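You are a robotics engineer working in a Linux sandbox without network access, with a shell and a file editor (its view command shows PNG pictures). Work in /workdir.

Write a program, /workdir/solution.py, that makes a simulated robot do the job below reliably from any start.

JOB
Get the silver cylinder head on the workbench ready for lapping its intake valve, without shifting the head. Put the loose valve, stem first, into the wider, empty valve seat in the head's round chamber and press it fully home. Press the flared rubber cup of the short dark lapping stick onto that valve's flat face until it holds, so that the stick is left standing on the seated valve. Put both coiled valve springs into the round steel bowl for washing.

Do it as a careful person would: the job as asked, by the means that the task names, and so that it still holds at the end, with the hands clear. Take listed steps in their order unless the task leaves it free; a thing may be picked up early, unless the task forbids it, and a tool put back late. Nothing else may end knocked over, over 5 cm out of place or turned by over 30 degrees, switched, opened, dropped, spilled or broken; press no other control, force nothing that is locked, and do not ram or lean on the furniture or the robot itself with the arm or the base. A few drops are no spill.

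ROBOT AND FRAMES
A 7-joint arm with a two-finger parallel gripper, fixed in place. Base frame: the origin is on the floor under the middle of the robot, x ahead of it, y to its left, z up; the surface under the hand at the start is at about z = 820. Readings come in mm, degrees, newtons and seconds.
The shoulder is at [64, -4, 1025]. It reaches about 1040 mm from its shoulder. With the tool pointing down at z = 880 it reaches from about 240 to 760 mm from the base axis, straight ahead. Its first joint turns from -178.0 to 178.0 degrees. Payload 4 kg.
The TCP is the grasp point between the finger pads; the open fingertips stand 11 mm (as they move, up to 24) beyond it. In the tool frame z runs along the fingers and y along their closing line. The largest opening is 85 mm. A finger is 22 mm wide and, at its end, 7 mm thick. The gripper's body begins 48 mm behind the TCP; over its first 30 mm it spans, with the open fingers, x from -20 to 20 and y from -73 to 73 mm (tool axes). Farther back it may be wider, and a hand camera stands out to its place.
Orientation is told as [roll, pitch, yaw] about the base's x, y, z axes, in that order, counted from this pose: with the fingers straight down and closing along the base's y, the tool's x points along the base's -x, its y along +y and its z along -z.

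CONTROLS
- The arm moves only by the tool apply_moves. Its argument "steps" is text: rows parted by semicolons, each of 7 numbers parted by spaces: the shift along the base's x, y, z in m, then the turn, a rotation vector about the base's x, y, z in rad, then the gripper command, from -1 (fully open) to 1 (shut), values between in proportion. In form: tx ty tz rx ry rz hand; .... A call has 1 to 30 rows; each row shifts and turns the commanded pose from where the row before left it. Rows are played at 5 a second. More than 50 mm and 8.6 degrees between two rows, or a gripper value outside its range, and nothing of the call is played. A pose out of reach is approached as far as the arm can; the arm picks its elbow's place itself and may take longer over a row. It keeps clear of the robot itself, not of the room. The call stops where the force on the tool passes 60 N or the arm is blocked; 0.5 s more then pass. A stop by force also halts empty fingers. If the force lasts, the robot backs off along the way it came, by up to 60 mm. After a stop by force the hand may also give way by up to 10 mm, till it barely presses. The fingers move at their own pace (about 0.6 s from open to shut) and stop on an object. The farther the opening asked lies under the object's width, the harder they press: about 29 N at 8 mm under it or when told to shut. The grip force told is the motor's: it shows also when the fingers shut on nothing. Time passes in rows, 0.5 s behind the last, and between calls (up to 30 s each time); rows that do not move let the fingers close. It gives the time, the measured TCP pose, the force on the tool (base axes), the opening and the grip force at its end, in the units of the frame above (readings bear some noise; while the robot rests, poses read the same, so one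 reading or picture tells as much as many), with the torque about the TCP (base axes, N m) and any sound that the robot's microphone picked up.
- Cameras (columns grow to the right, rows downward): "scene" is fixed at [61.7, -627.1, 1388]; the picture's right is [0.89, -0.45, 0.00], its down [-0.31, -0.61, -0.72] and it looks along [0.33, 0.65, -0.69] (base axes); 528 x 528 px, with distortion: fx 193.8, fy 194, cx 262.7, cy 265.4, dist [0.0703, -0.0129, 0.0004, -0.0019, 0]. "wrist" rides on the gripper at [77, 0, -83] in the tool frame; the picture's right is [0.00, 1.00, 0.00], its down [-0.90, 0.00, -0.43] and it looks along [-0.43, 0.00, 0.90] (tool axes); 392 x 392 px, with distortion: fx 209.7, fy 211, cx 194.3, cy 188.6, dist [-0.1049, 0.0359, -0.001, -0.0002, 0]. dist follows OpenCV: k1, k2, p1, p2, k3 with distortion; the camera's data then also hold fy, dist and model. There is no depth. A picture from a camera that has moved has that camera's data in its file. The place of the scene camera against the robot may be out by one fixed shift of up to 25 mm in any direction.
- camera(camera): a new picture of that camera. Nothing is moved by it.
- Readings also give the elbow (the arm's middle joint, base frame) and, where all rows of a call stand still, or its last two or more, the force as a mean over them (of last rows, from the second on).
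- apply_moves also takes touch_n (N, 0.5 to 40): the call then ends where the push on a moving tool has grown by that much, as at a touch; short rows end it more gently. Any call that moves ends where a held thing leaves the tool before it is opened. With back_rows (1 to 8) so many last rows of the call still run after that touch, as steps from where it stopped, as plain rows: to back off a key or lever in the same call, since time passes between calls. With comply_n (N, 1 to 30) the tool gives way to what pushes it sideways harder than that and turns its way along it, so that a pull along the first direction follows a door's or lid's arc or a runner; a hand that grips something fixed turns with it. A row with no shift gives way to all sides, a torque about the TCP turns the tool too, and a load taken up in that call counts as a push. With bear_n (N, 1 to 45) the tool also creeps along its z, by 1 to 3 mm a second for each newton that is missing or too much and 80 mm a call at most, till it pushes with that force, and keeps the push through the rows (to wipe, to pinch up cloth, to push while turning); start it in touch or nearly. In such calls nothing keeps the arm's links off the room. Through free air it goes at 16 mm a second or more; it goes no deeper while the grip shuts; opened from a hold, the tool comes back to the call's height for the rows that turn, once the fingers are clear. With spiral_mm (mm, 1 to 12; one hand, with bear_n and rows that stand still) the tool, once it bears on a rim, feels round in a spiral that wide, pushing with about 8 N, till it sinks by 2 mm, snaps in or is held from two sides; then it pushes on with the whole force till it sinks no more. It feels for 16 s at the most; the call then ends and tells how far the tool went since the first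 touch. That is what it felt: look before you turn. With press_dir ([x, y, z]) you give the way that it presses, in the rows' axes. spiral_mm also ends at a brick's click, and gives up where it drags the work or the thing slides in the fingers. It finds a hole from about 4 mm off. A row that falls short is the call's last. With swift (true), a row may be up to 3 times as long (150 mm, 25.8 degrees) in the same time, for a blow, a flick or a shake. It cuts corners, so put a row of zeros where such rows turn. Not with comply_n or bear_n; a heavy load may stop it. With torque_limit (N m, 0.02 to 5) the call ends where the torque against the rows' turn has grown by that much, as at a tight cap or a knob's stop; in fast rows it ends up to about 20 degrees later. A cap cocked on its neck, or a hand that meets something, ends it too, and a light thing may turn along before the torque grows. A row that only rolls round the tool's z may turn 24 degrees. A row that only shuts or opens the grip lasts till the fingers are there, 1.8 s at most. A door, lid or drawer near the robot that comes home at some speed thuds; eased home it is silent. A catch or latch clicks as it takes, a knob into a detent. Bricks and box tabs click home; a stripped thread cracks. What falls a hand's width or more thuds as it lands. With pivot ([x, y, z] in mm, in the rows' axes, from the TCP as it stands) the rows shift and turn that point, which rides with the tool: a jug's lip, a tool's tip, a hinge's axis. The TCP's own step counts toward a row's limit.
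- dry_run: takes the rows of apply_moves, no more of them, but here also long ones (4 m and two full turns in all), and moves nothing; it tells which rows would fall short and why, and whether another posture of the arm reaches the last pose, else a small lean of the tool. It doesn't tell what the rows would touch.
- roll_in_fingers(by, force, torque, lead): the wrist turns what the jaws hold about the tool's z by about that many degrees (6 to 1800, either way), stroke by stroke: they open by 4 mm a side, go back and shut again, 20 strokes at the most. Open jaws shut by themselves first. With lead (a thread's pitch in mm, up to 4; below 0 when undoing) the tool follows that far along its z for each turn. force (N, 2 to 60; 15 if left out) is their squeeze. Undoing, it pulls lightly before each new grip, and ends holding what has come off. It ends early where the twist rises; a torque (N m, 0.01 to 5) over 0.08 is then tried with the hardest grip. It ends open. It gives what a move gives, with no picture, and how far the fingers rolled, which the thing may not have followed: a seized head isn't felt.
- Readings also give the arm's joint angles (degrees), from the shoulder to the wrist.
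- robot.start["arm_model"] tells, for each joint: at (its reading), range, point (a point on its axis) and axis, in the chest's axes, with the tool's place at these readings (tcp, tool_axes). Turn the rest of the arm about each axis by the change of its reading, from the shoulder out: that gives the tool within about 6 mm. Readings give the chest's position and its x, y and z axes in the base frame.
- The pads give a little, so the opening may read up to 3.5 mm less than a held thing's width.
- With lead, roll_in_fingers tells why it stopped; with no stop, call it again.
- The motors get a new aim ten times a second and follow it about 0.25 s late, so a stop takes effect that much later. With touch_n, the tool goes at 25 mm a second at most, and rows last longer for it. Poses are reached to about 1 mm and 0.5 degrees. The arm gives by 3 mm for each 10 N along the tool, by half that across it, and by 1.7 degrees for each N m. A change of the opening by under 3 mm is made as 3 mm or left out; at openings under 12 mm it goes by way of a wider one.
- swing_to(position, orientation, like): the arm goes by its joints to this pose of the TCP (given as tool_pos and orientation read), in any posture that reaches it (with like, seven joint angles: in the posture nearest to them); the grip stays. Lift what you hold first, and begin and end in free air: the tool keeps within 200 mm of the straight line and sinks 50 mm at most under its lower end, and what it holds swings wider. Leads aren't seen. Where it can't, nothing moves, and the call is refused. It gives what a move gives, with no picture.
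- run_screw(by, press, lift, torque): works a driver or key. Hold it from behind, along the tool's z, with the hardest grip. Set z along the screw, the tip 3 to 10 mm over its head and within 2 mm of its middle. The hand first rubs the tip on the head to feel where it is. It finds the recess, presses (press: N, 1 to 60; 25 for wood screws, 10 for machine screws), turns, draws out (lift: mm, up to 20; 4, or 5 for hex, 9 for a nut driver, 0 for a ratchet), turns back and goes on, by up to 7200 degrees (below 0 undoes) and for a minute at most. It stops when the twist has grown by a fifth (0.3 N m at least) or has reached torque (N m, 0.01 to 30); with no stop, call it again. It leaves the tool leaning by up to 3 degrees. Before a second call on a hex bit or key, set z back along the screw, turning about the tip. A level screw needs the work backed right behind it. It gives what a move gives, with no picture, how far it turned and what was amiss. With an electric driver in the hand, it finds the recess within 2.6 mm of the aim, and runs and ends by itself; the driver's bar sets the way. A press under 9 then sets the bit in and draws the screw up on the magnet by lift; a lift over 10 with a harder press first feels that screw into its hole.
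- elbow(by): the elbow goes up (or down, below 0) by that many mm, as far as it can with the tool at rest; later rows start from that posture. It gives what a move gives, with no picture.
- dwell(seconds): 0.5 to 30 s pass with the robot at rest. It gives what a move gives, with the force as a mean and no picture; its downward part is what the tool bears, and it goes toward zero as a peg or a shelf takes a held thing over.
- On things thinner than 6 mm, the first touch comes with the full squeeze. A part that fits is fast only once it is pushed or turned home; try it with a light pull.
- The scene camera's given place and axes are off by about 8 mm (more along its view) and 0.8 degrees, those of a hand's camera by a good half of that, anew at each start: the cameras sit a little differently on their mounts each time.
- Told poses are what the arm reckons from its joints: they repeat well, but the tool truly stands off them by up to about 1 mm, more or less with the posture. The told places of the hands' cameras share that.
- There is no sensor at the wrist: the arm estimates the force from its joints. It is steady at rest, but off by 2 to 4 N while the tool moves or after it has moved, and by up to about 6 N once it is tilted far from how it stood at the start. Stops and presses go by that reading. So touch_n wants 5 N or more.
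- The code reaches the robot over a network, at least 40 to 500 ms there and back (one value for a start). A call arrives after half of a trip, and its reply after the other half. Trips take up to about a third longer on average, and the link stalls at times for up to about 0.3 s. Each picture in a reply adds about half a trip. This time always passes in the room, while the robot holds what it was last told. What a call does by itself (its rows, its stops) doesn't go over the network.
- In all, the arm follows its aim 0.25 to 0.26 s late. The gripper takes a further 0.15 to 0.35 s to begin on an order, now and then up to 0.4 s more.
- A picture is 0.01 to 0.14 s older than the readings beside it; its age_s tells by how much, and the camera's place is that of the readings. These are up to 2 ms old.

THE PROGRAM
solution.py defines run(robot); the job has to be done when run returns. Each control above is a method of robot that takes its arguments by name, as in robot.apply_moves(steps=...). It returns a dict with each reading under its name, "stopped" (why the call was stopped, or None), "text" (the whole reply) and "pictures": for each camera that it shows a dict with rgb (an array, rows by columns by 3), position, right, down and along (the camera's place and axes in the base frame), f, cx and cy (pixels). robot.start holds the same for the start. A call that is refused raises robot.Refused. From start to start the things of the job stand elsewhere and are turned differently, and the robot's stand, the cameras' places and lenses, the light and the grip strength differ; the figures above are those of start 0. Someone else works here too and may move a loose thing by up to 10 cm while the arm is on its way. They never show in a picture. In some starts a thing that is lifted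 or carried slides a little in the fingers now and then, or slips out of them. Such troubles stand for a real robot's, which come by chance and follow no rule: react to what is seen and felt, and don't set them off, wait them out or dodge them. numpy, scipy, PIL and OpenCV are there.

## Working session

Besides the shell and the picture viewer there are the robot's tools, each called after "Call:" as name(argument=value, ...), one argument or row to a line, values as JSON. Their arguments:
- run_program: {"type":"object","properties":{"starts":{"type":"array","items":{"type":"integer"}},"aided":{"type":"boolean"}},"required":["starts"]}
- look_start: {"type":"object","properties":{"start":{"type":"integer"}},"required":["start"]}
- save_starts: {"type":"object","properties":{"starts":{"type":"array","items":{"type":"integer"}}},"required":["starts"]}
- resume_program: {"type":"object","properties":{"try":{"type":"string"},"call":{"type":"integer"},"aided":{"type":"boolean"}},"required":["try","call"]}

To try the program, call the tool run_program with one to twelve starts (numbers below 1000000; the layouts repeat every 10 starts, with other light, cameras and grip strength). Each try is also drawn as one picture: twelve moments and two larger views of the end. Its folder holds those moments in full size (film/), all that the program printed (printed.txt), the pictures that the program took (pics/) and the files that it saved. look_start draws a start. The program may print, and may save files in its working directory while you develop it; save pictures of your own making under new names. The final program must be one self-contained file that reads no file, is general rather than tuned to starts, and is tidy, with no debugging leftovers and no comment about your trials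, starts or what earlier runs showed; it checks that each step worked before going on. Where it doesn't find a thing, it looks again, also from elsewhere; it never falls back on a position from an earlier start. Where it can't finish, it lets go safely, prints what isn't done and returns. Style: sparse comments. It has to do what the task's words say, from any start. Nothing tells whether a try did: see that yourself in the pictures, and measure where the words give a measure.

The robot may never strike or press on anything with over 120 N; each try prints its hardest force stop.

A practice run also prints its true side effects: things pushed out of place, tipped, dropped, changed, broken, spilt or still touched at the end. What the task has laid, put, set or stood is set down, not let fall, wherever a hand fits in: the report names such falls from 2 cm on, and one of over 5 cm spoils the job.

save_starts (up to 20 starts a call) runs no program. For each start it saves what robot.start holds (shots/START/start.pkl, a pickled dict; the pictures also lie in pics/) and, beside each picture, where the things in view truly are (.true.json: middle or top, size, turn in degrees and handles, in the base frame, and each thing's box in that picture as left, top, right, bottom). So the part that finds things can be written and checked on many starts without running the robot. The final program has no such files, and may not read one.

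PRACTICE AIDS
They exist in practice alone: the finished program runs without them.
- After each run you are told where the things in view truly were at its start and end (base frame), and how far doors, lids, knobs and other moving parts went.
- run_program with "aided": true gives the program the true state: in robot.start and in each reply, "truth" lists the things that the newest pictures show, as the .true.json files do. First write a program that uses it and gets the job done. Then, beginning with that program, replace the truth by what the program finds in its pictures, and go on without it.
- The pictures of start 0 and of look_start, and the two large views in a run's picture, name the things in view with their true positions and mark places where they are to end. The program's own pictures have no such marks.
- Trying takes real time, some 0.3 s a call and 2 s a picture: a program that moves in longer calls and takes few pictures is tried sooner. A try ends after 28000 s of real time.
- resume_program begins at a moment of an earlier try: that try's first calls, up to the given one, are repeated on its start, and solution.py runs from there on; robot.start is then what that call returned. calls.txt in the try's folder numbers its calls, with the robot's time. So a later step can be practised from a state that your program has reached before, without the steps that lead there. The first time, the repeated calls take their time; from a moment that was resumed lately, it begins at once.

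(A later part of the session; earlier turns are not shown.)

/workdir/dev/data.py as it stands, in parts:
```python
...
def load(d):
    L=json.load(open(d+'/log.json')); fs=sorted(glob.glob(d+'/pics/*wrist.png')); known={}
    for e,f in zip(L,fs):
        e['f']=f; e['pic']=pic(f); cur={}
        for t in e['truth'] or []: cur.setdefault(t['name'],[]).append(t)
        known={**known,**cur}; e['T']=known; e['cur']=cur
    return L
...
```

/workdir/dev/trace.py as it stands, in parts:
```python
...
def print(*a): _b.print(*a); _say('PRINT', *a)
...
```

View /workdir/tmp/a.png

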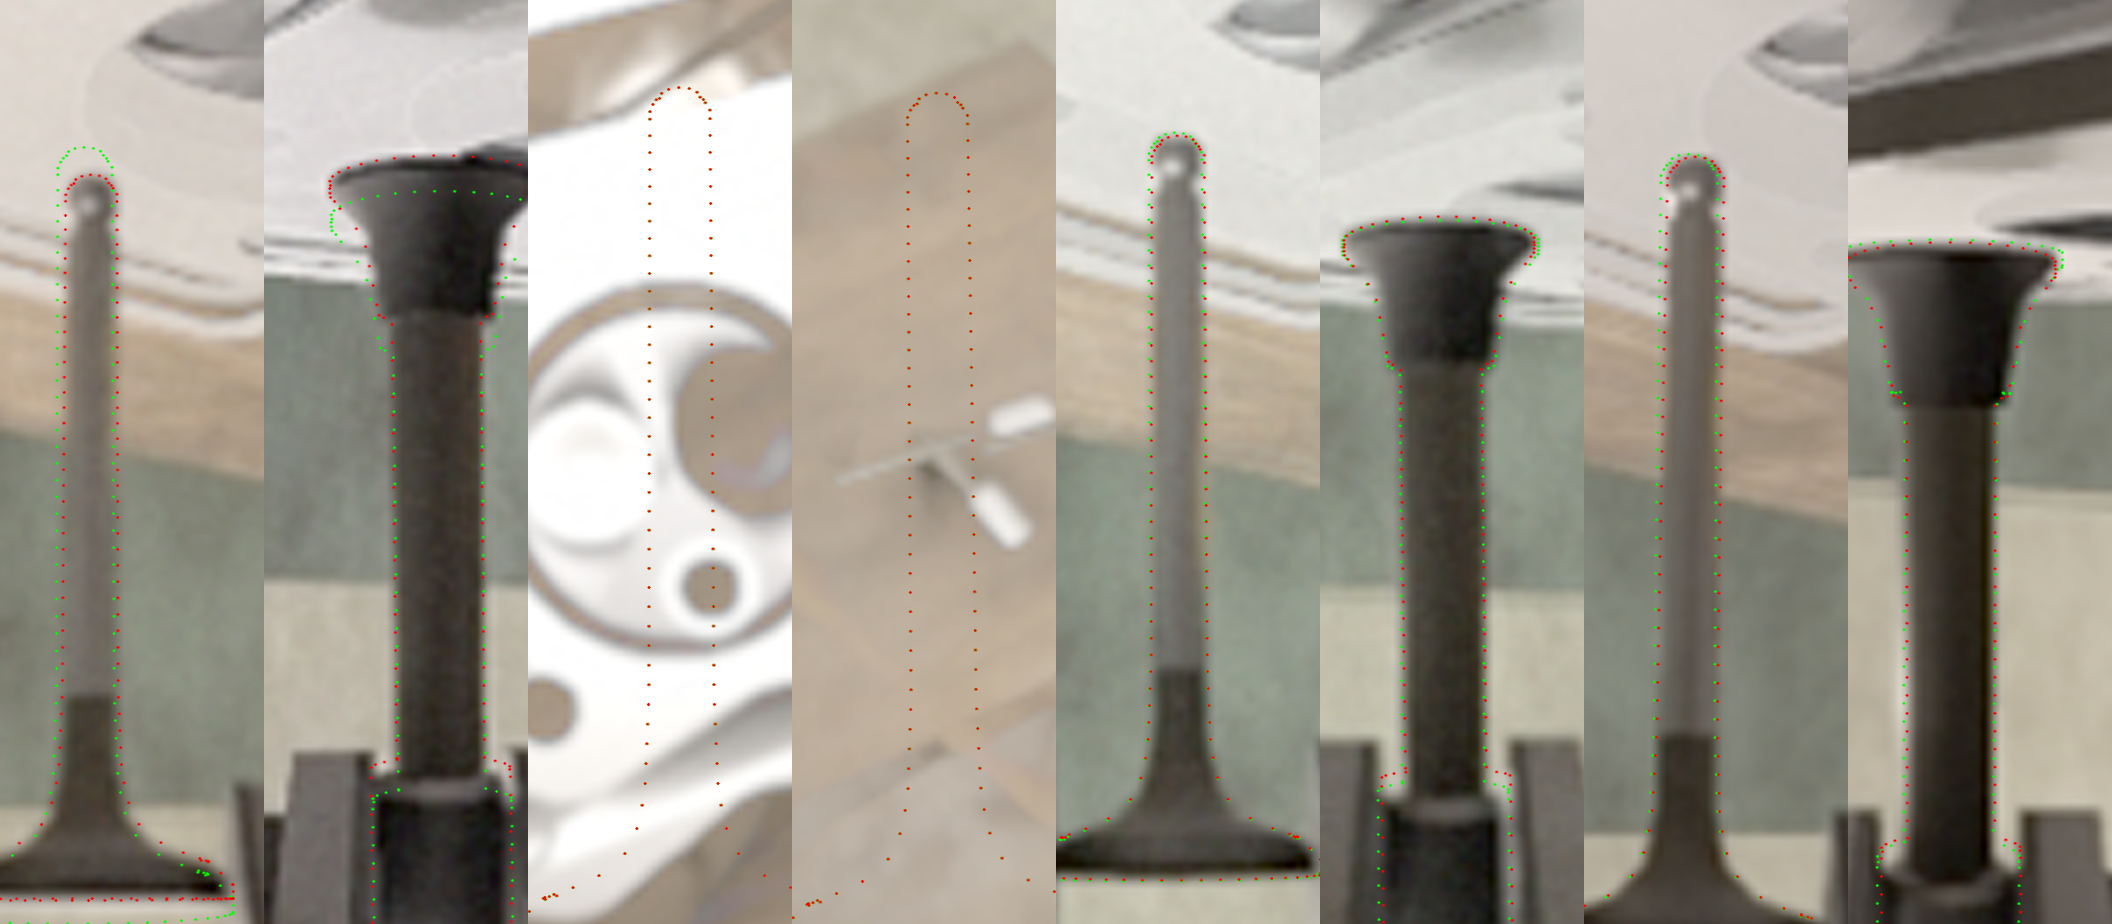

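```bash
cd /workdir; for r in runs/023*; do echo $r $(ls $r/pics/*wrist.png | wc -l) $(python3 -c "import json;print(len(json.load(open('$r/log.json'))))"); done; ls runs/023_start71/pics/*wrist.png | sed 's/.*\///; s/_wrist.png//' | tr '\n' ' ' | cut -c1-900; echo; ls runs/023_start71; cat runs/023_start71/pics/$(ls runs/023_start71/pics | grep json | sed -n 5p) | head -c 600
```

```text
runs/023_start70 172 171
runs/023_start71 172 171
runs/023_start73 172 171
runs/023_start74 140 139
runs/023_start75 127 126
runs/023_start79 158 157
000 006 009 013 017 020 024 028 031 035 039 043 058 062 068 075 081 088 093 096 100 1012 1015 1018 1030 1033 103 1040 1046 1050 1054 1060 1063 1066 1071 1089 1092 1095 1098 1101 1114 1117 1124 1130 1136 1142 1148 1151 1154 1164 1168 1171 1174 1184 1187 118 1190 1193 1204 1207 1210 1213 121 1223 1226 1229 1232 1243 1246 1249 1252 1262 1265 1268 1271 1282 1285 1288 128 1291 1301 1304 1307 1310 1321 1324 1327 1330 1340 1343 1346 1349 135 1360 1363 1366 1369 1379 1382 1385 1388 1399 139 1402 1405 1408 1418 1421 1424 1427 1437 1440 1444 1447 1458 1461 1464 146 1478 1481 1486 151 155 158 162 175 179 182 187 193 200 206 212 215 218 222 233 235 237 241 243 245 331 333 335 418 420 422 510 512 514 603 606 609 612 616 619 629 631 633 637 639 641 731 733 735 823 825 827 911 913 915 

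calls.txt
film
film.png
log.json
pics
printed.txt
solution.py
trace.txt
{"position": [556.6, -126.1, 1212.2], "right": [-0.2409, -0.9705, 0.0009], "down": [-0.9621, 0.2389, 0.1312], "along": [-0.1276, 0.0308, -0.9914], "f": 209.7, "cx": 194.3, "cy": 188.6, "fy": 211.0, "dist": [-0.1049, 0.0359, -0.001, -0.0002, 0], "model": "radial", "age_s": 0.028}
```

```bash
cd /workdir; ls; ls dev; wc -l dev/p*.py; cat dev/p1_geometry.py
```

```text
dev
pics
runs
shots
solution.py
start0
tmp
base.py
build.sh
collect.py
crop.py
data.py
dbg.py
edit.py
ex1.py
ex2.py
ex3.py
ex4.py
ex5.py
ex6.py
ex7.py
force.py
groups.py
helds.py
logview.py
off.py
off2.py
off3.py
p1_geometry.py
p2_vision.py
p3_motion.py
p4_job.py
sheet.py
show.py
tags.py
trace.py
v0.py
v0_old.py
  268 dev/p1_geometry.py
  255 dev/p2_vision.py
  175 dev/p3_motion.py
  542 dev/p4_job.py
 1240 total
"""Seats the intake valve, sticks the lapping stick onto it and puts both valve springs into the bowl.

Lengths are in mm and angles in degrees, in the robot's base frame unless said otherwise.
"""
import copy
import functools
import itertools
from collections import namedtuple

import cv2
import numpy as np
from scipy import fft, ndimage, optimize
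from scipy.spatial.transform import Rotation as Rot

X, Y, Z = np.eye(3)
DOWN = np.diag([-1.0, 1.0, -1.0])
SHOULDER = np.array([64.0, -4.0, 1025.0])
BENCH_Z = 820.0
LOW, HIGH = 60.0, 205.0  # travelling heights over the bench: among the parts, and over cans and bottles
STILL = np.zeros(6)


class Stuck(Exception):
    """A step cannot be done."""


class Dropped(Exception):
    """The held part has left the fingers."""

    def __init__(self, kind):
        super().__init__(f"the {kind} slipped out of the fingers")
        self.kind = kind


# ---------------------------------------------------------------- geometry

def unit(v):
    v = np.asarray(v, float)
    return v / np.maximum(np.linalg.norm(v, axis=-1, keepdims=True), 1e-9)


def apart(a, b):
    """Distance in plan."""
    return float(np.hypot(a[0] - b[0], a[1] - b[1]))


def wrap(angle):
    return (angle + 180) % 360 - 180


def turn(axis, angle):
    return cv2.Rodrigues(unit(axis) * np.radians(angle))[0]


def heading(yaw, pitch=0.0):
    a, b = np.broadcast_arrays(np.radians(yaw), np.radians(pitch))
    return np.stack([np.cos(a) * np.cos(b), np.sin(a) * np.cos(b), np.sin(b)], -1)


def bearing(v):
    return float(np.degrees(np.arctan2(v[1], v[0])))


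def tool_axes(yaw, lean=0.0):
    """Fingers down and turned by yaw; a lean below 0 swings the fingertips toward the camera's side."""
    return turn(Z, yaw) @ turn(Y, -lean) @ DOWN


def yaw_of(R):
    return bearing(R[:, 1]) - 90


def easy_yaw(p):
    """The yaw that leaves the wrist in the middle of its range, with the camera on the far side."""
    return bearing(p - SHOULDER) + 180


def within_reach(p, R):
    """The pose itself, or else drawn toward the robot till the wrist gets there."""
    wrist = p - 305 * R[:, 2] - SHOULDER
    excess = np.hypot(*wrist[:2]) - np.sqrt(max(725 ** 2 - wrist[2] ** 2, 0))
    return p - max(excess, 0) * unit(wrist * [1, 1, 0]), R


def transit(p0, R0, p1, R1):
    """Poses from one pose to another, turning the way that does not wind up the wrist."""
    y0, y1 = yaw_of(R0), yaw_of(R1)
    swing = wrap(y1 - easy_yaw(p1)) - wrap(y0 - easy_yaw(p0)) + wrap(easy_yaw(p1) - easy_yaw(p0))
    start = turn(Z, -y0) @ R0
    tilt = Rot.from_matrix(turn(Z, -y1) @ R1 @ start.T).as_rotvec()
    count = int(min(24, max(apart(p0, p1) / 30, abs(swing) / 14, np.degrees(np.linalg.norm(tilt)) / 14))) + 2
    return [(p0 + t * (p1 - p0), turn(Z, y0 + t * swing) @ cv2.Rodrigues(t * tilt)[0] @ start)
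            for t in np.linspace(0, 1, count)]


def corners(x, y, z):
    return np.array(list(itertools.product(x, y, z)), float)


def to_base(pose, q):
    """Points of a level frame at pose = (x, y, z, yaw), in the base frame."""
    return pose[:3] + np.asarray(q, float) @ turn(Z, pose[3]).T


def to_local(pose, P):
    return (P - pose[:3]) @ turn(Z, pose[3])


def box_distance(q, low, high):
    d = np.maximum(np.subtract(low, q), q - high)
    return np.linalg.norm(np.maximum(d, 0), axis=-1) + np.minimum(d.max(-1), 0)


def line_distance(q, a, b):
    q, ab = q - a, np.subtract(b, a)
    return np.linalg.norm(q - np.clip(q @ ab / (ab @ ab), 0, 1)[..., None] * ab, axis=-1)


# ---------------------------------------------------------------- shapes

def ring(x, y, r, sign, step=2.0):
    """Edge points (x, y, nx, ny, sign) on a circle; sign 1 is brighter outside, -1 inside, 0 either."""
    n = heading(np.linspace(0, 360, max(12, int(2 * np.pi * r / step)), endpoint=False) + 0.1)[:, :2]
    return np.c_[(x, y) + r * n, n, np.full(len(n), sign)]


def side(a, b, sign, step=2.0):
    """Edge points on a line; outside is to the right of the way from a to b."""
    a, b = np.array(a, float), np.array(b, float)
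    p = np.linspace(a, b, max(2, int(np.linalg.norm(b - a) / step)))
    d = unit(b - a)
    return np.c_[p, np.tile([d[1], -d[0], sign], (len(p), 1))]


def rounded_box(a, b, r, sign):
    arcs = ring(0, 0, r, sign, 3.0)
    arcs[:, :2] += np.sign(arcs[:, :2]) * [a - r, b - r]
    return np.vstack([arcs] + [side((k * a, k * (r - b)), (k * a, k * (b - r)), sign, 3.0) for k in (1, -1)]
                     + [side((k * (a - r), k * b), (k * (r - a), k * b), sign, 3.0) for k in (1, -1)])


class Body:
    """A turned part. Its profile lists (distance from the top end, radius, edge sign from there on)."""

    def __init__(self, profile, face=None):
        self.s, self.r, signs = np.array(profile, float).T
        self.length, self.face = self.s[-1], face
        points = np.c_[self.s, self.r]
        normals = np.r_[[[-1, 0]], unit(np.diff(points, axis=0))[:, ::-1] * [-1, 1], [[1, 0]]]
        sides, rims = [], []
        for i, (p, before, n) in enumerate(zip(points, normals, normals[1:])):
            if before[0] * n[1] - before[1] * n[0] < -0.3:
                angles = np.linspace(0, 2 * np.pi, int(max(12, 4 * p[1])), endpoint=False) + 0.05
                rims += [(*p, *unit(before + n), signs[i], a) for a in angles]
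            if n[1] > 0.2:
                count = int(max(1, np.linalg.norm(points[i + 1] - p) / 1.5))
                sides += [(*(p + (points[i + 1] - p) * (k + 0.5) / count), *n, signs[i], hand)
                          for k in range(count) for hand in (-1, 1)]
        self.sides, self.rims = np.array(sides), np.array(rims)
        self.stations = np.linspace(0, self.length, 12)

    def radius(self, s):
        return np.interp(s, self.s, self.r)

    def points(self, top, axis):
        across = np.linalg.svd(axis[None])[2][1:]
        around = heading(np.arange(0, 360, 45))[:, :2] @ across
        return np.vstack([top + s * axis + self.radius(s) * around for s in self.stations])

    def distance(self, top, axis, P):
        along = (P - top) @ axis
        out = np.linalg.norm(P - top - along[:, None] * axis, axis=1)
        return np.hypot(along[:, None] - self.stations, np.maximum(out[:, None] - self.radius(self.stations), 0)).min(1)

    def outline(self, top, axis, view):
        """Pixels, normals and edge signs of the outline; the sign is nan where it is hidden."""
        eye = view.pose()[0]
        level = (eye - top) @ axis
        away = top + level * axis - eye
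        s, r, ns, nr, sign, _ = np.r_[self.sides, self.rims].T
        k = len(self.sides)
        sin = (-ns[:k] * (s[:k] - level) / nr[:k] - r[:k]) / max(np.linalg.norm(away), 1e-3)
        keep = np.r_[np.abs(sin) < 0.95, np.ones(len(self.rims), bool)]
        sin = np.clip(sin, -1, 1)
        cos = np.r_[self.sides[:, 5] * np.sqrt(1 - sin ** 2), np.cos(self.rims[:, 5])]
        out = np.outer(cos, np.cross(axis, unit(away))) + np.outer(np.r_[sin, np.sin(self.rims[:, 5])], unit(away))
        P = top + s[:, None] * axis + r[:, None] * out
        ray = unit(P - eye)
        N = ns[:, None] * axis + nr[:, None] * out
        across = unit(np.cross(np.cross(axis, out[k:]), ray[k:]))
        N[k:] = across * np.sign((across * N[k:]).sum(1))[:, None]
        t = np.r_[-np.geomspace(0.6, 70, 20), np.geomspace(0.6, 70, 20)]
        q = (P + 0.2 * N - top)[:, None] + t[:, None] * ray[:, None]
        along = q @ axis
        keep &= ((q * q).sum(2) - along ** 2 >= np.interp(along, self.s, self.r, 0, 0) ** 2 - 1e-6).all(1)
        if self.face is not None and level < -5:
            N[s == 0] *= np.sign((N * out).sum(1))[s == 0, None]
            keep, sign = keep | (s == 0), np.where(s == 0, self.face, sign)
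        uv = view.project(P)
        return uv, unit(view.project(P + 0.3 * N) - uv), np.where(keep, sign, np.nan)

    def footprint(self):
        """The outline from above when it lies along x, centred."""
        s, r, ns, nr, sign, hand = self.sides.T
        ends = [side((0, self.r[0] - 1), (0, 1 - self.r[0]), sign[0], 1.5),
                side((self.length, 1 - self.r[-1]), (self.length, self.r[-1] - 1), sign[-1], 1.5)]
        return np.vstack([np.c_[s, r * hand, ns, nr * hand, sign]] + ends) - [self.length / 2, 0, 0, 0, 0]


# The head's frame lies on its top face, with x toward the chain slot.
HEAD = np.vstack([ring(29.28, -32.58, 4.18, 1), ring(-29.52, -32.66, 4.16, 1), ring(31.19, 27.22, 4.16, 1),
                  ring(-32.62, 27.13, 4.57, 1), ring(74.11, -39.49, 2.75, 1), ring(-3.71, 0.28, 26.98, 1),
                  side((62.69, -38), (62.56, 42), 1), side((47.57, 42), (47.7, -38), 1),
                  side((51.5, -41.96), (59, -41.96), 1), side((59, 46.66), (51.5, 46.66), 1),
                  side((74.17, -14), (70.73, 48), -1), side((62, 56.48), (44, 56.48), -1),
                  side((81.88, -46), (83.13, -32), -1)])
HEAD_HEIGHT = 90.0
HEAD_BOXES = [((-64, -57, -90), (86, 60, 0)), ((-31, 60, -62), (29, 85, -19)), ((-19, -62, -46), (18, -50, -9)),
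              ((-29, -91, -32), (-20, -50, -23)), ((19, -91, -32), (28, -50, -23))]
GUIDE = np.array([-0.58, -13.13, -32.0])
SEAT = np.array([-0.58, -13.13, -8.5])
EXHAUST = np.array([-0.5, 13.0, -8.5])
BARE_PATCH = np.array([36.0, -3.0, 0.0])

BOWL_RIM, BOWL_FLOOR, BOWL_HEIGHT = ring(0, 0, 72.5, -1, 3.0), ring(0, 0, 55.5, -1, 3.0), 59.0
TRAY, TRAY_HEIGHT = np.r_[rounded_box(119.8, 79.8, 31, -1), rounded_box(109.5, 69.5, 21, 1)], 44.0

TULIP = [(0, 12.5, 1), (1.2, 12.5, 1), (3.2, 10.4, 1), (4.2, 7.5, 1), (5.5, 5, 1), (7.5, 3.6, 1), (11, 2.8, 1)]
CUP = [(54.9, 3.7, 1), (55, 4.8, 1), (61.5, 6, 1), (65, 8.8, 1), (66, 8.8, 1)]
SOCKET = [(0, 5.9, 1), (17, 5.9, 1), (17.1, 3.7, 1)]
SPRING = Body([(0, 10, 1), (36, 10, 1)])
HELD_BODIES = {"valve": Body(TULIP + [(18.5, 2.5, 1), (66.8, 2.5, 1), (68, 1.7, 1)], face=0),
               "stick": Body(SOCKET + CUP, face=0), "spring": SPRING}
WIDTHS = {"valve": 25.0, "stick": 12.0, "spring": 20.5}

# How a part can rest: its looks then, the height of its top end, its pitch, and where along it to grip.
Rest = namedtuple("Rest", "kind body rise pitch grip")
RESTS = [Rest("valve", Body(TULIP + [(18.4, 2.5, 1), (18.5, 1.9, -1), (68, 1.8, -1)]), 12.4, -8.4, 0.7),
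         Rest("valve", Body([(0, 2.4, 0)] + [(68 - s, r, 1) for s, r, _ in TULIP[::-1]], face=-1), 68, -90, None),
         Rest("stick", Body(SOCKET + CUP, face=-1), 66, -90, 10),
         Rest("stick", Body([(0, 4.5, -1), (17, 4.5, -1), (17.1, 3.9, 1)] + CUP), 6, 2.6, 13),
         Rest("spring", SPRING, 36, -90, 10),
         Rest("spring", SPRING, 10.3, 0, 18)]


def fingertip(gap):
    return float(np.interp(gap, [0, 25, 45, 65, 85], [23.8, 23.6, 21.7, 17.8, 11.3]))


def finger_parts(gap):
    """Convex parts of both fingers, in the tool frame."""
    g, t = gap / 2, fingertip(gap)
    base = corners((-15, 15), (g, g + 25), (t - 59, t - 40))
    parts = [np.r_[corners((-11, 11), (g, g + 7.5), (t,)), corners((-11, 11), (g, g + 13), (t - 40,))], base,
             np.r_[base, corners((-19, 19), (8, 60 + gap / 6.5), (-95, -65))]]
    return parts + [p * [1, -1, 1] for p in parts]


@functools.lru_cache(None)
def hand_points(gap):
    """Points all over the hand, its camera and the wrist, in the tool frame."""
    wrist = np.vstack([44 * heading(np.arange(0, 360, 45)) + z * Z for z in (-100, -350)])
    parts = finger_parts(gap) + [wrist, corners((30, 98), (-18, 18), (-117, -85)),
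                                 corners((-53, -30), (-18, 18), (-115, -82)), corners((0, 75), (-45, 45), (-180, -145))]
    points = np.vstack(parts + [np.linspace(a, b, 2 + int(np.linalg.norm(a - b) / 5))
                                for part in parts for a, b in itertools.combinations(part, 2)])
    cell = np.select([points[:, 2:] > -18, points[:, 2:] > -125], [4.0, 11.0], 30.0)
    return points[np.unique(np.c_[np.round(points / cell), cell], axis=0, return_index=True)[1]]
```

```bash
cd /workdir; cat dev/p2_vision.py
```

```text
# ---------------------------------------------------------------- vision

class View:
    """A picture of the hand camera at the tool pose p, R."""

    def __init__(self, pic, p, R, gap, camera):
        self.p, self.R, self.camera = p, R, camera
        self.f = np.array([pic["f"], pic.get("fy", pic["f"])])
        self.c = np.array([pic["cx"], pic["cy"]])
        self.dist = np.array(pic.get("dist", np.zeros(5)), float)
        self.rgb = cv2.GaussianBlur(np.asarray(pic["rgb"], np.float32), (0, 0), 0.6)
        self.set_gray(self.rgb.mean(2))
        self.open = np.ones_like(self.gray)
        for part in finger_parts(gap) + [corners((-20, 20), (-38, 38), (-95, -57))]:
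            self.hide(p + part @ R.T)

    def set_gray(self, gray):
        self.gray, self.tone = gray, np.log(gray + 10)

    def steel(self):
        """A copy in which bare steel is light and wood is dark."""
        view, rgb = copy.copy(self), cv2.GaussianBlur(self.rgb, (0, 0), 0.7) + 10
        view.set_gray(100 * (rgb[..., 2] / rgb[..., 0]) ** 2 * (rgb.mean(2) / 100) ** 0.3)
        return view

    def hide(self, points):
        hull = cv2.convexHull(np.round(self.project(points)).astype(np.int32))
        self.open = cv2.polylines(cv2.fillConvexPoly(self.open.copy(), hull, 0), [hull], True, 0, 3)

    def pose(self):
        place, axes = self.camera.mount()
        return self.p + self.R @ place, self.R @ axes

    def project(self, P):
        eye, axes = self.pose()
        q = (P - eye) @ axes
        n = q[..., :2] / np.maximum(q[..., 2:], 5.0)
        k1, k2, p1, p2, k3 = self.dist
        x, y = np.clip(n[..., 0], -1.3, 1.3), np.clip(n[..., 1], -1.3, 1.3)
        r = np.minimum(x * x + y * y, 2.2)
        skew = np.stack([2 * p1 * x * y + p2 * (r + 2 * x * x), p1 * (r + 2 * y * y) + 2 * p2 * x * y], -1)
        return (n * (1 + r * (k1 + r * (k2 + r * k3)))[..., None] + skew) * self.f + self.c

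    def middle(self, z):
        """Where the middle of the picture's open part lies at height z."""
        eye, axes = self.pose()
        ray = axes @ [0, -0.1, 1]
        return eye + ray * (z - eye[2]) / min(ray[2], -0.2)

    def scale(self, P):
        return self.f[0] / np.linalg.norm(P - self.pose()[0])

    def read(self, image, uv, outside="nearest"):
        return ndimage.map_coordinates(image, [uv[..., 1], uv[..., 0]], order=1, mode=outside)

    def shows(self, uv):
        return self.read(self.open, uv, "constant") > 0.99

    def edges(self, uv, normal, sign, reach):
        """For each outline point: how far along its normal the nearest edge lies, and how clear it is."""
        t = np.arange(-reach - 1, reach + 1.01, 0.5)
        g = self.read(self.gray, uv[:, None] + t[:, None] * normal[:, None])
        slope, t, rows = g[:, 2:] - g[:, :-2], t[1:-1], np.arange(len(uv))
        slope = np.where(sign[:, None] == 0, np.abs(slope), slope * sign[:, None])
        i = 1 + np.argmax((slope * np.exp(-0.5 * (t / reach) ** 2))[:, 1:-1], 1)
        for _ in range(2):
            i = np.clip(i + np.argmax([slope[rows, i + k] for k in (-1, 0, 1)], 0) - 1, 1, len(t) - 2)
        a, b, c = (slope[rows, i + k] for k in (-1, 0, 1))
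        offset = t[i] + 0.25 * np.clip((a - c) / np.minimum(a - 2 * b + c, -1e-6), -2, 2)
        return offset, np.clip(6 * b / (g[rows, i + 1] + 25) - 0.2, 0, 1) * (b >= np.maximum(a, c))


class Camera:
    """The hand camera's mount: as given at the start, plus a fitted shift and turn."""

    def __init__(self, pic, p, R):
        axes = np.array([pic["right"], pic["down"], pic["along"]], float).T
        self.place, self.axes = R.T @ (pic["position"] - p), Rot.from_matrix(R.T @ axes).as_matrix()
        self.fix = np.zeros(6)

    def mount(self):
        return self.place + self.axes @ self.fix[:3], self.axes @ cv2.Rodrigues(np.radians(self.fix[3:]))[0]


def fit_edges(outline, x, sigma, views, reaches):
    """Adjusts x till outline(x, view) lies on the pictures' edges; also gives the share of it that does."""
    x = np.array(x, float)
    start, sigma = x.copy(), np.array(sigma, float)
    for reach in reaches:
        H, g = np.diag(sigma ** -2.0), (start - x) / sigma ** 2
        found = visible = 0.0
        for view in views:
            uv, normal, sign = outline(x, view)
            offset, clear = view.edges(uv, normal, np.nan_to_num(sign), reach)
            seen = view.shows(uv) & view.shows(uv + offset[:, None] * normal) & ~np.isnan(sign)
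            if seen.any():
                J = np.stack([((outline(x + d, view)[0] - uv) * normal).sum(1) / 0.02 for d in 0.02 * np.eye(len(x))], 1)
                w = seen * clear / (1 + (offset / (0.3 * reach)) ** 2) ** 2
                H += J.T @ (J * w[:, None])
                g += J.T @ (w * offset)
                found += (seen * clear * np.exp(-offset ** 2)).sum()
                visible += seen.sum()
        x += np.linalg.solve(H, g)
    return x, found / max(visible, 40)


def contrast(view, uv, normal, sign, scale):
    """How well light and dark match an outline and how plain its surroundings are; None if it is hidden."""
    uv, normal, sign = (a[np.abs(sign) == 1] for a in (uv, normal, sign))
    weight = 1 / (np.linalg.norm(uv[:, None] - uv, axis=2) < 1.5).sum(1)
    step = normal * max(1.3, 1.2 * scale)
    seen = view.shows(uv + step) & view.shows(uv - step)
    if weight @ seen <= 0.6 * weight.sum():
        return None
    good = np.tanh(sign * (view.read(view.tone, uv + step) - view.read(view.tone, uv - step)) / 0.25)
    parts = [np.average(good[m], weights=weight[m]) for m in (seen & (sign > 0), seen & (sign < 0)) if m.any()]
    around = view.read(view.tone, uv + 3 * step)[seen]
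    plain = np.average(np.exp(-((around - np.median(around)) / 0.4) ** 2), weights=weight[seen])
    return float(0.5 * (np.mean(parts) + min(parts))), float(plain)


def flat_outline(shape, pose, view):
    """Pixels, normals and edge signs of a level shape at pose = (x, y, z, yaw)."""
    axes = turn(Z, pose[3])[:, :2]
    P = pose[:3] + shape[:, :2] @ axes.T
    uv = view.project(P)
    along = unit(view.project(P + (shape[:, [3, 2]] * [-0.5, 0.5]) @ axes.T) - uv)
    return uv, along[:, ::-1] * [-1, 1], shape[:, 4]


def fit_flat(shape, pose, sigma, views, reaches=(4, 3, 2, 2)):
    return fit_edges(lambda x, view: flat_outline(shape, x, view), pose, sigma, views, reaches)


def find_flat(shape, z, view, yaws, cell, count, near=None):
    """The best few (score, pose) of a level shape at height z, by matching the directions of its edges."""
    mid, size = (view.middle(z), 480) if near is None else (near, 240)
    steps = (np.arange(size) - size // 2) * cell
    grid = np.stack(np.broadcast_arrays(mid[0] + steps[None], mid[1] + steps[:, None], z), -1)
    uv = view.project(grid)
    gy, gx = np.gradient(cv2.GaussianBlur(view.read(view.tone, uv), (0, 0), 0.9))
    spectrum = fft.fft2(((gx + 1j * gy) / (np.hypot(gx, gy) + 0.04) * view.shows(uv)).astype(np.complex64))
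    best, angle = np.zeros((size, size), np.float32), np.zeros((size, size))
    for yaw in yaws:
        spin = np.exp(1j * np.radians(yaw))
        p = np.round((shape[:, 0] + 1j * shape[:, 1]) * spin / cell)
        kernel = np.zeros((size, size), np.complex64)
        np.add.at(kernel, (p.imag.astype(int), p.real.astype(int)), (shape[:, 2] + 1j * shape[:, 3]) * spin * shape[:, 4])
        score = fft.ifft2(spectrum * np.conj(fft.fft2(kernel))).real / len(shape)
        angle[score > best] = yaw
        best = np.maximum(best, score)
    i, j = np.nonzero((best == cv2.dilate(best, np.ones((11, 11)))) & (best > 0.1))
    return [(float(best[i[k], j[k]]), np.r_[grid[i[k], j[k]], angle[i[k], j[k]]])
            for k in np.argsort(-best[i, j])[:count]]


def head_in(view, z, yaws, near=None):
    """The head's pose in one picture, and the share of its outline that matches."""
    fits = [fit_flat(HEAD, pose, (10, 10, 15, 5), [view]) for _, pose in find_flat(HEAD, z, view, yaws, 2.0, 2, near)]
    return max(fits, key=lambda fit: fit[1], default=(None, 0))


class Part:
    """A small part at rest on a floor; x holds the place of its middle and the bearing of its axis."""

    def __init__(self, rest, x, floor):
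        self.rest, self.x, self.floor = rest, np.array(x, float), floor
        self.kind, self.body, self.standing = rest.kind, rest.body, rest.pitch == -90
        self.score = 0.0

    def pose(self, x=None):
        x = self.x if x is None else x
        axis = heading(x[2], self.rest.pitch)
        return np.r_[x[:2] - axis[:2] * self.body.length / 2, self.floor + self.rest.rise], axis

    def at(self, s):
        top, axis = self.pose()
        return top + s * axis

    @property
    def middle(self):
        return self.at(self.body.length / 2)

    def points(self):
        return self.body.points(*self.pose())

    def rate(self, views):
        """Scores it in the views that show it; a single view counts for less."""
        marks = [contrast(v, *self.body.outline(*self.pose(), v), v.scale(self.middle)) for v in views]
        marks = [match * (0.4 + 0.6 * plain) for match, plain in filter(None, marks)]
        self.score = sum(marks) / (len(marks) + 0.3 * (len(marks) < min(2, len(views))) + 1e-9)
        return self.score

    def fit(self, views, reaches=(3, 2, 2)):
        self.x = fit_edges(lambda x, v: self.body.outline(*self.pose(x), v), self.x, (4, 4, 8), views, reaches)[0]
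        return self.rate(views)


def rough_poses(rest, view, floor, near):
    body = rest.body
    if rest.pitch == -90:
        ends = [(ring(0, 0, body.r[0], body.face or 1, 1.5), rest.rise), (ring(0, 0, body.r[-1], 1, 1.5), 1)]
        return [pose for shape, z in ends for _, pose in find_flat(shape, floor + z, view, [0], 1.5, 12, near)]
    z = floor + rest.rise + np.sin(np.radians(rest.pitch)) * body.length / 2
    return [pose for _, pose in find_flat(body.footprint(), z, view, range(0, 360, 5), 1.5, 8, near)]


class Held:
    """A part in the fingers; x holds its top end in the tool frame, its pivot about y and its skew."""

    def __init__(self, part, p, R):
        axis = R.T @ part.pose()[1]
        top = R.T @ (part.at(part.rest.grip) - p) * [1, 0, 1] - part.rest.grip * axis
        self.part, self.body = part, HELD_BODIES[part.kind]
        self.x = np.r_[top, bearing(axis[[2, 0]]), np.degrees(np.arcsin(np.clip(axis[1], -1, 1)))]
        self.grip_pivot, self.grip_tilt = self.x[3], turn(Z, -yaw_of(R)) @ R

    def pose(self, x=None):
        x = self.x if x is None else x
        return x[:3], heading(x[3], x[4])[[1, 2, 0]]

    @property
    def end(self):
        top, axis = self.pose()
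        return top + self.body.length * axis

    def points(self):
        return self.body.points(*self.pose())

    def upright(self, yaw):
        """Tool axes that point the part straight down."""
        return turn(Z, yaw) @ turn(X, -self.x[4]) @ turn(Y, -self.x[3]) @ DOWN

    def outline(self, x, view):
        top, axis = self.pose(x)
        return self.body.outline(view.p + view.R @ top, view.R @ axis, view)

    def measure(self, views):
        """Fits the pose to pictures with different backgrounds, of which the brightest is kept."""
        view = copy.copy(views[0])
        view.set_gray(np.max([v.gray for v in views], 0))
        trials = []
        for pivot in (0, -5, 5, -10, 10, -16, 16, -24, 24):
            x, share = fit_edges(self.outline, self.x + [0, 0, 0, pivot, 0], (2, 0.7, 2, 5, 3), [view], (6, 4, 3, 2, 2))
            uv, normal, sign = self.outline(x, view)
            end = view.project(view.p + view.R @ (x[:3] + self.body.length * self.pose(x)[1]))
            near_end = np.linalg.norm(uv - end, axis=1) < 2 * self.body.r[-1] + 3
            match = contrast(view, uv, normal, np.where(near_end, sign, np.nan), 1.5)
            trials.append((share + 0.5 * (match[0] if match else 0) - 0.002 * abs(x[3] - self.x[3]), x))
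        score, x = max(trials, key=lambda t: t[0])
        if score > 0.5:
            self.x = x
        return score > 0.5
```

```bash
cd /workdir; cat dev/p3_motion.py
```

```text
# ---------------------------------------------------------------- motion

class Bench:
    """What is known of the things that the hand has to keep clear of."""

    def __init__(self, scene_camera):
        self.z, self.scene_camera = BENCH_Z, np.array(scene_camera, float)
        self.head = self.bowl = self.tray = None
        self.parts = []

    def note(self, kind, parts, around, radius):
        """Replaces what was known of such parts around a place."""
        self.parts = [p for p in self.parts if p.kind != kind or apart(p.middle, around) > radius] + parts

    def in_bowl(self, place):
        return self.bowl is not None and apart(place, self.bowl) < 62

    def outside_tray(self, P):
        return box_distance(to_local(self.tray, P)[..., :2], (-89, -49), (89, 49)) - 31

    def floor_at(self, place):
        in_tray = self.tray is not None and self.outside_tray(np.r_[place[:2], self.z]) < -10
        return self.z + (4 if self.in_bowl(place) else 2 if in_tray else 0)

    def clearance(self, P, but=None):
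        """The least distance of the points from all that stands on the bench."""
        gaps = [np.linalg.norm(P - self.scene_camera, axis=1) - 120]
        if self.head is not None:
            gaps += [box_distance(to_local(self.head, P), *box) for box in HEAD_BOXES]
        if self.bowl is not None:
            out = np.linalg.norm(P[:, :2] - self.bowl[:2], axis=1)
            gaps.append(line_distance(np.c_[out, P[:, 2] - self.z], (59, 4), (69, BOWL_HEIGHT - 3)) - 4)
        if self.tray is not None:
            gaps.append(line_distance(np.c_[self.outside_tray(P), P[:, 2] - self.z], (-17, 2), (-5, TRAY_HEIGHT - 3)) - 4)
        gaps += [part.body.distance(*part.pose(), P) for part in self.parts if part is not but]
        return float(min(gap.min() for gap in gaps))


class Arm:
    """Moves the hand, keeps its readings and notices when a held part is lost."""

    def __init__(self, robot, bench):
        self.robot, self.bench, self.held, self.opening = robot, bench, None, 85.0
        self.take(robot.start)
        self.camera = Camera(robot.start["pictures"]["wrist"], self.p, self.R)

    def take(self, reply):
        self.p = np.array(reply["tool_pos"], float)
        self.R = Rot.from_euler("xyz", reply["orientation"], degrees=True).as_matrix() @ DOWN
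        self.gap, self.stopped, self.text = reply["finger_gap"], reply["stopped"], reply["text"]
        if self.held and (self.gap < 2.5 or "left the tool" in self.text):
            kind, self.held = self.held.part.kind, None
            raise Dropped(kind)

    def rows(self, path, step, angle=8.0):
        rows, p0, R0 = [], self.p, self.R
        for p, R in path:
            w = Rot.from_matrix(R @ R0.T).as_rotvec()
            n = int(max(np.linalg.norm(p - p0) / step, np.degrees(np.linalg.norm(w)) / angle)) + 1
            rows += [np.r_[(p - p0) / 1000, w] / n] * n
            p0, R0 = p, R
        return rows

    def steps(self, rows):
        return ";".join(" ".join(f"{v:.6f}" for v in (*row, 1 - self.opening / 42.5)) for row in rows)

    def play(self, rows, **options):
        for i in range(0, len(rows), 30):
            self.take(self.robot.apply_moves(steps=self.steps(rows[i:i + 30]), **options))
            if self.stopped:
                break

    def follow(self, path, step=45.0):
        self.play(self.rows(path, min(step, 30) if self.held else step) + [STILL] * 2)
        if self.stopped or np.linalg.norm(self.p - path[-1][0]) > 25:
            raise Stuck("the arm did not get where it was sent")

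    def shift(self, by, step=20.0):
        self.follow([(self.p + by, self.R)], step)

    def settle(self, p, R, tolerance=0.4):
        for _ in range(3):
            self.follow([(p, R)], 15)
            if np.linalg.norm(self.p - p) < tolerance:
                break

    def feel(self, p, R, force, step):
        """Moves toward p till the hand touches something; tells whether it did."""
        self.play(self.rows([(p, R)], step), touch_n=force)
        return bool(self.stopped)

    def sink(self, depth):
        """Goes down in short steps, gentler than a stop by force; tells whether it got all the way."""
        aim, count = self.p[2], int(np.ceil(depth / 2.1))
        for _ in range(count):
            aim -= depth / count
            self.play([np.r_[0, 0, -depth / count / 1000, 0, 0, 0], STILL])
            if self.stopped or self.p[2] > aim + 1.1:
                return False
        return True

    def press(self, force):
        self.play([STILL] * 6, bear_n=force, press_dir=[0, 0, -1])

    def grip(self, opening):
        self.held, self.opening = None, opening
        self.play([STILL] * 4)

    def swing(self, p, R):
        """Goes to a pose high over the bench, with the elbow up and the wrist unwound."""
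        angles = Rot.from_matrix(R @ DOWN.T).as_euler("xyz", degrees=True)
        like = [bearing(p - SHOULDER), 30, 0, 80, 0, 70, 0]
        self.take(self.robot.swing_to(position=p.tolist(), orientation=angles.tolist(), like=like))

    def points(self, p, R, opening=None):
        """Points of the hand and of what it holds, at a pose."""
        if opening is None and self.held:
            return p + np.r_[hand_points(round(self.gap)), self.held.points()] @ R.T
        return p + hand_points(round(self.opening if opening is None else opening)) @ R.T

    def route(self, p, R):
        """The lowest way to a pose that stays well over everything."""
        least = self.bench.z + (LOW if self.held or apart(p, self.p) < 130 else HIGH)
        for height in least + np.arange(0, 300, 20):
            path = transit(np.r_[self.p[:2], max(self.p[2], height)], self.R, np.r_[p[:2], max(p[2], height)], R)
            path = [within_reach(*pose) for pose in path]
            swept = (self.points(*pose) for pose in path)
            if all(P[:, 2].min() > least and self.bench.clearance(P) > 16 for P in swept):
                return path + [(p, R)]
        return None

    def plan(self, options):
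        """The route to the first option that the arm can follow, and that option: a list of poses."""
        near = (o for o in options if all(apart(within_reach(p, R)[0], p) < 4 for p, R in o))
        for poses in itertools.islice(near, 20):
            path = self.route(*poses[0])
            if path:
                reply = self.robot.dry_run(steps=self.steps(self.rows(path + poses[1:], 1000, 180)))
                if "would fall short" not in reply["text"]:
                    return path, poses
        return None, None

    def travel(self, options):
        """Goes to the first pose of the first possible option and returns that option."""
        path, poses = self.plan(options)
        if path is None:
            raise Stuck("no clear way there")
        self.follow(path)
        return poses

    def view(self):
        return View(self.robot.camera(camera="wrist")["pictures"]["wrist"], self.p, self.R, self.gap, self.camera)

    def aim(self, target, height, spin, lean):
        """The pose at a height over the bench from which the camera sees the target, above the fingers in its picture."""
        R, (place, axes) = tool_axes(easy_yaw(target) + spin, lean), self.camera.mount()
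        ray, beside = R @ axes @ [0, -0.35 if self.held else -0.1, 1], target - R @ place
        return beside + ray * (self.bench.z + height - beside[2]) / ray[2], R

    def look(self, target, stands, count):
        """Pictures of a place from the first few possible stands: (height, spin, lean)."""
        views = []
        if not self.held:
            self.opening = 85.0
        for stand in stands:
            pose = self.aim(target, *stand)
            path = self.bench.clearance(self.points(*pose)) > 16 and self.plan([[pose]])[0]
            if path:
                self.follow(path)
                views.append(self.view())
                if len(views) == count:
                    break
        return views
```

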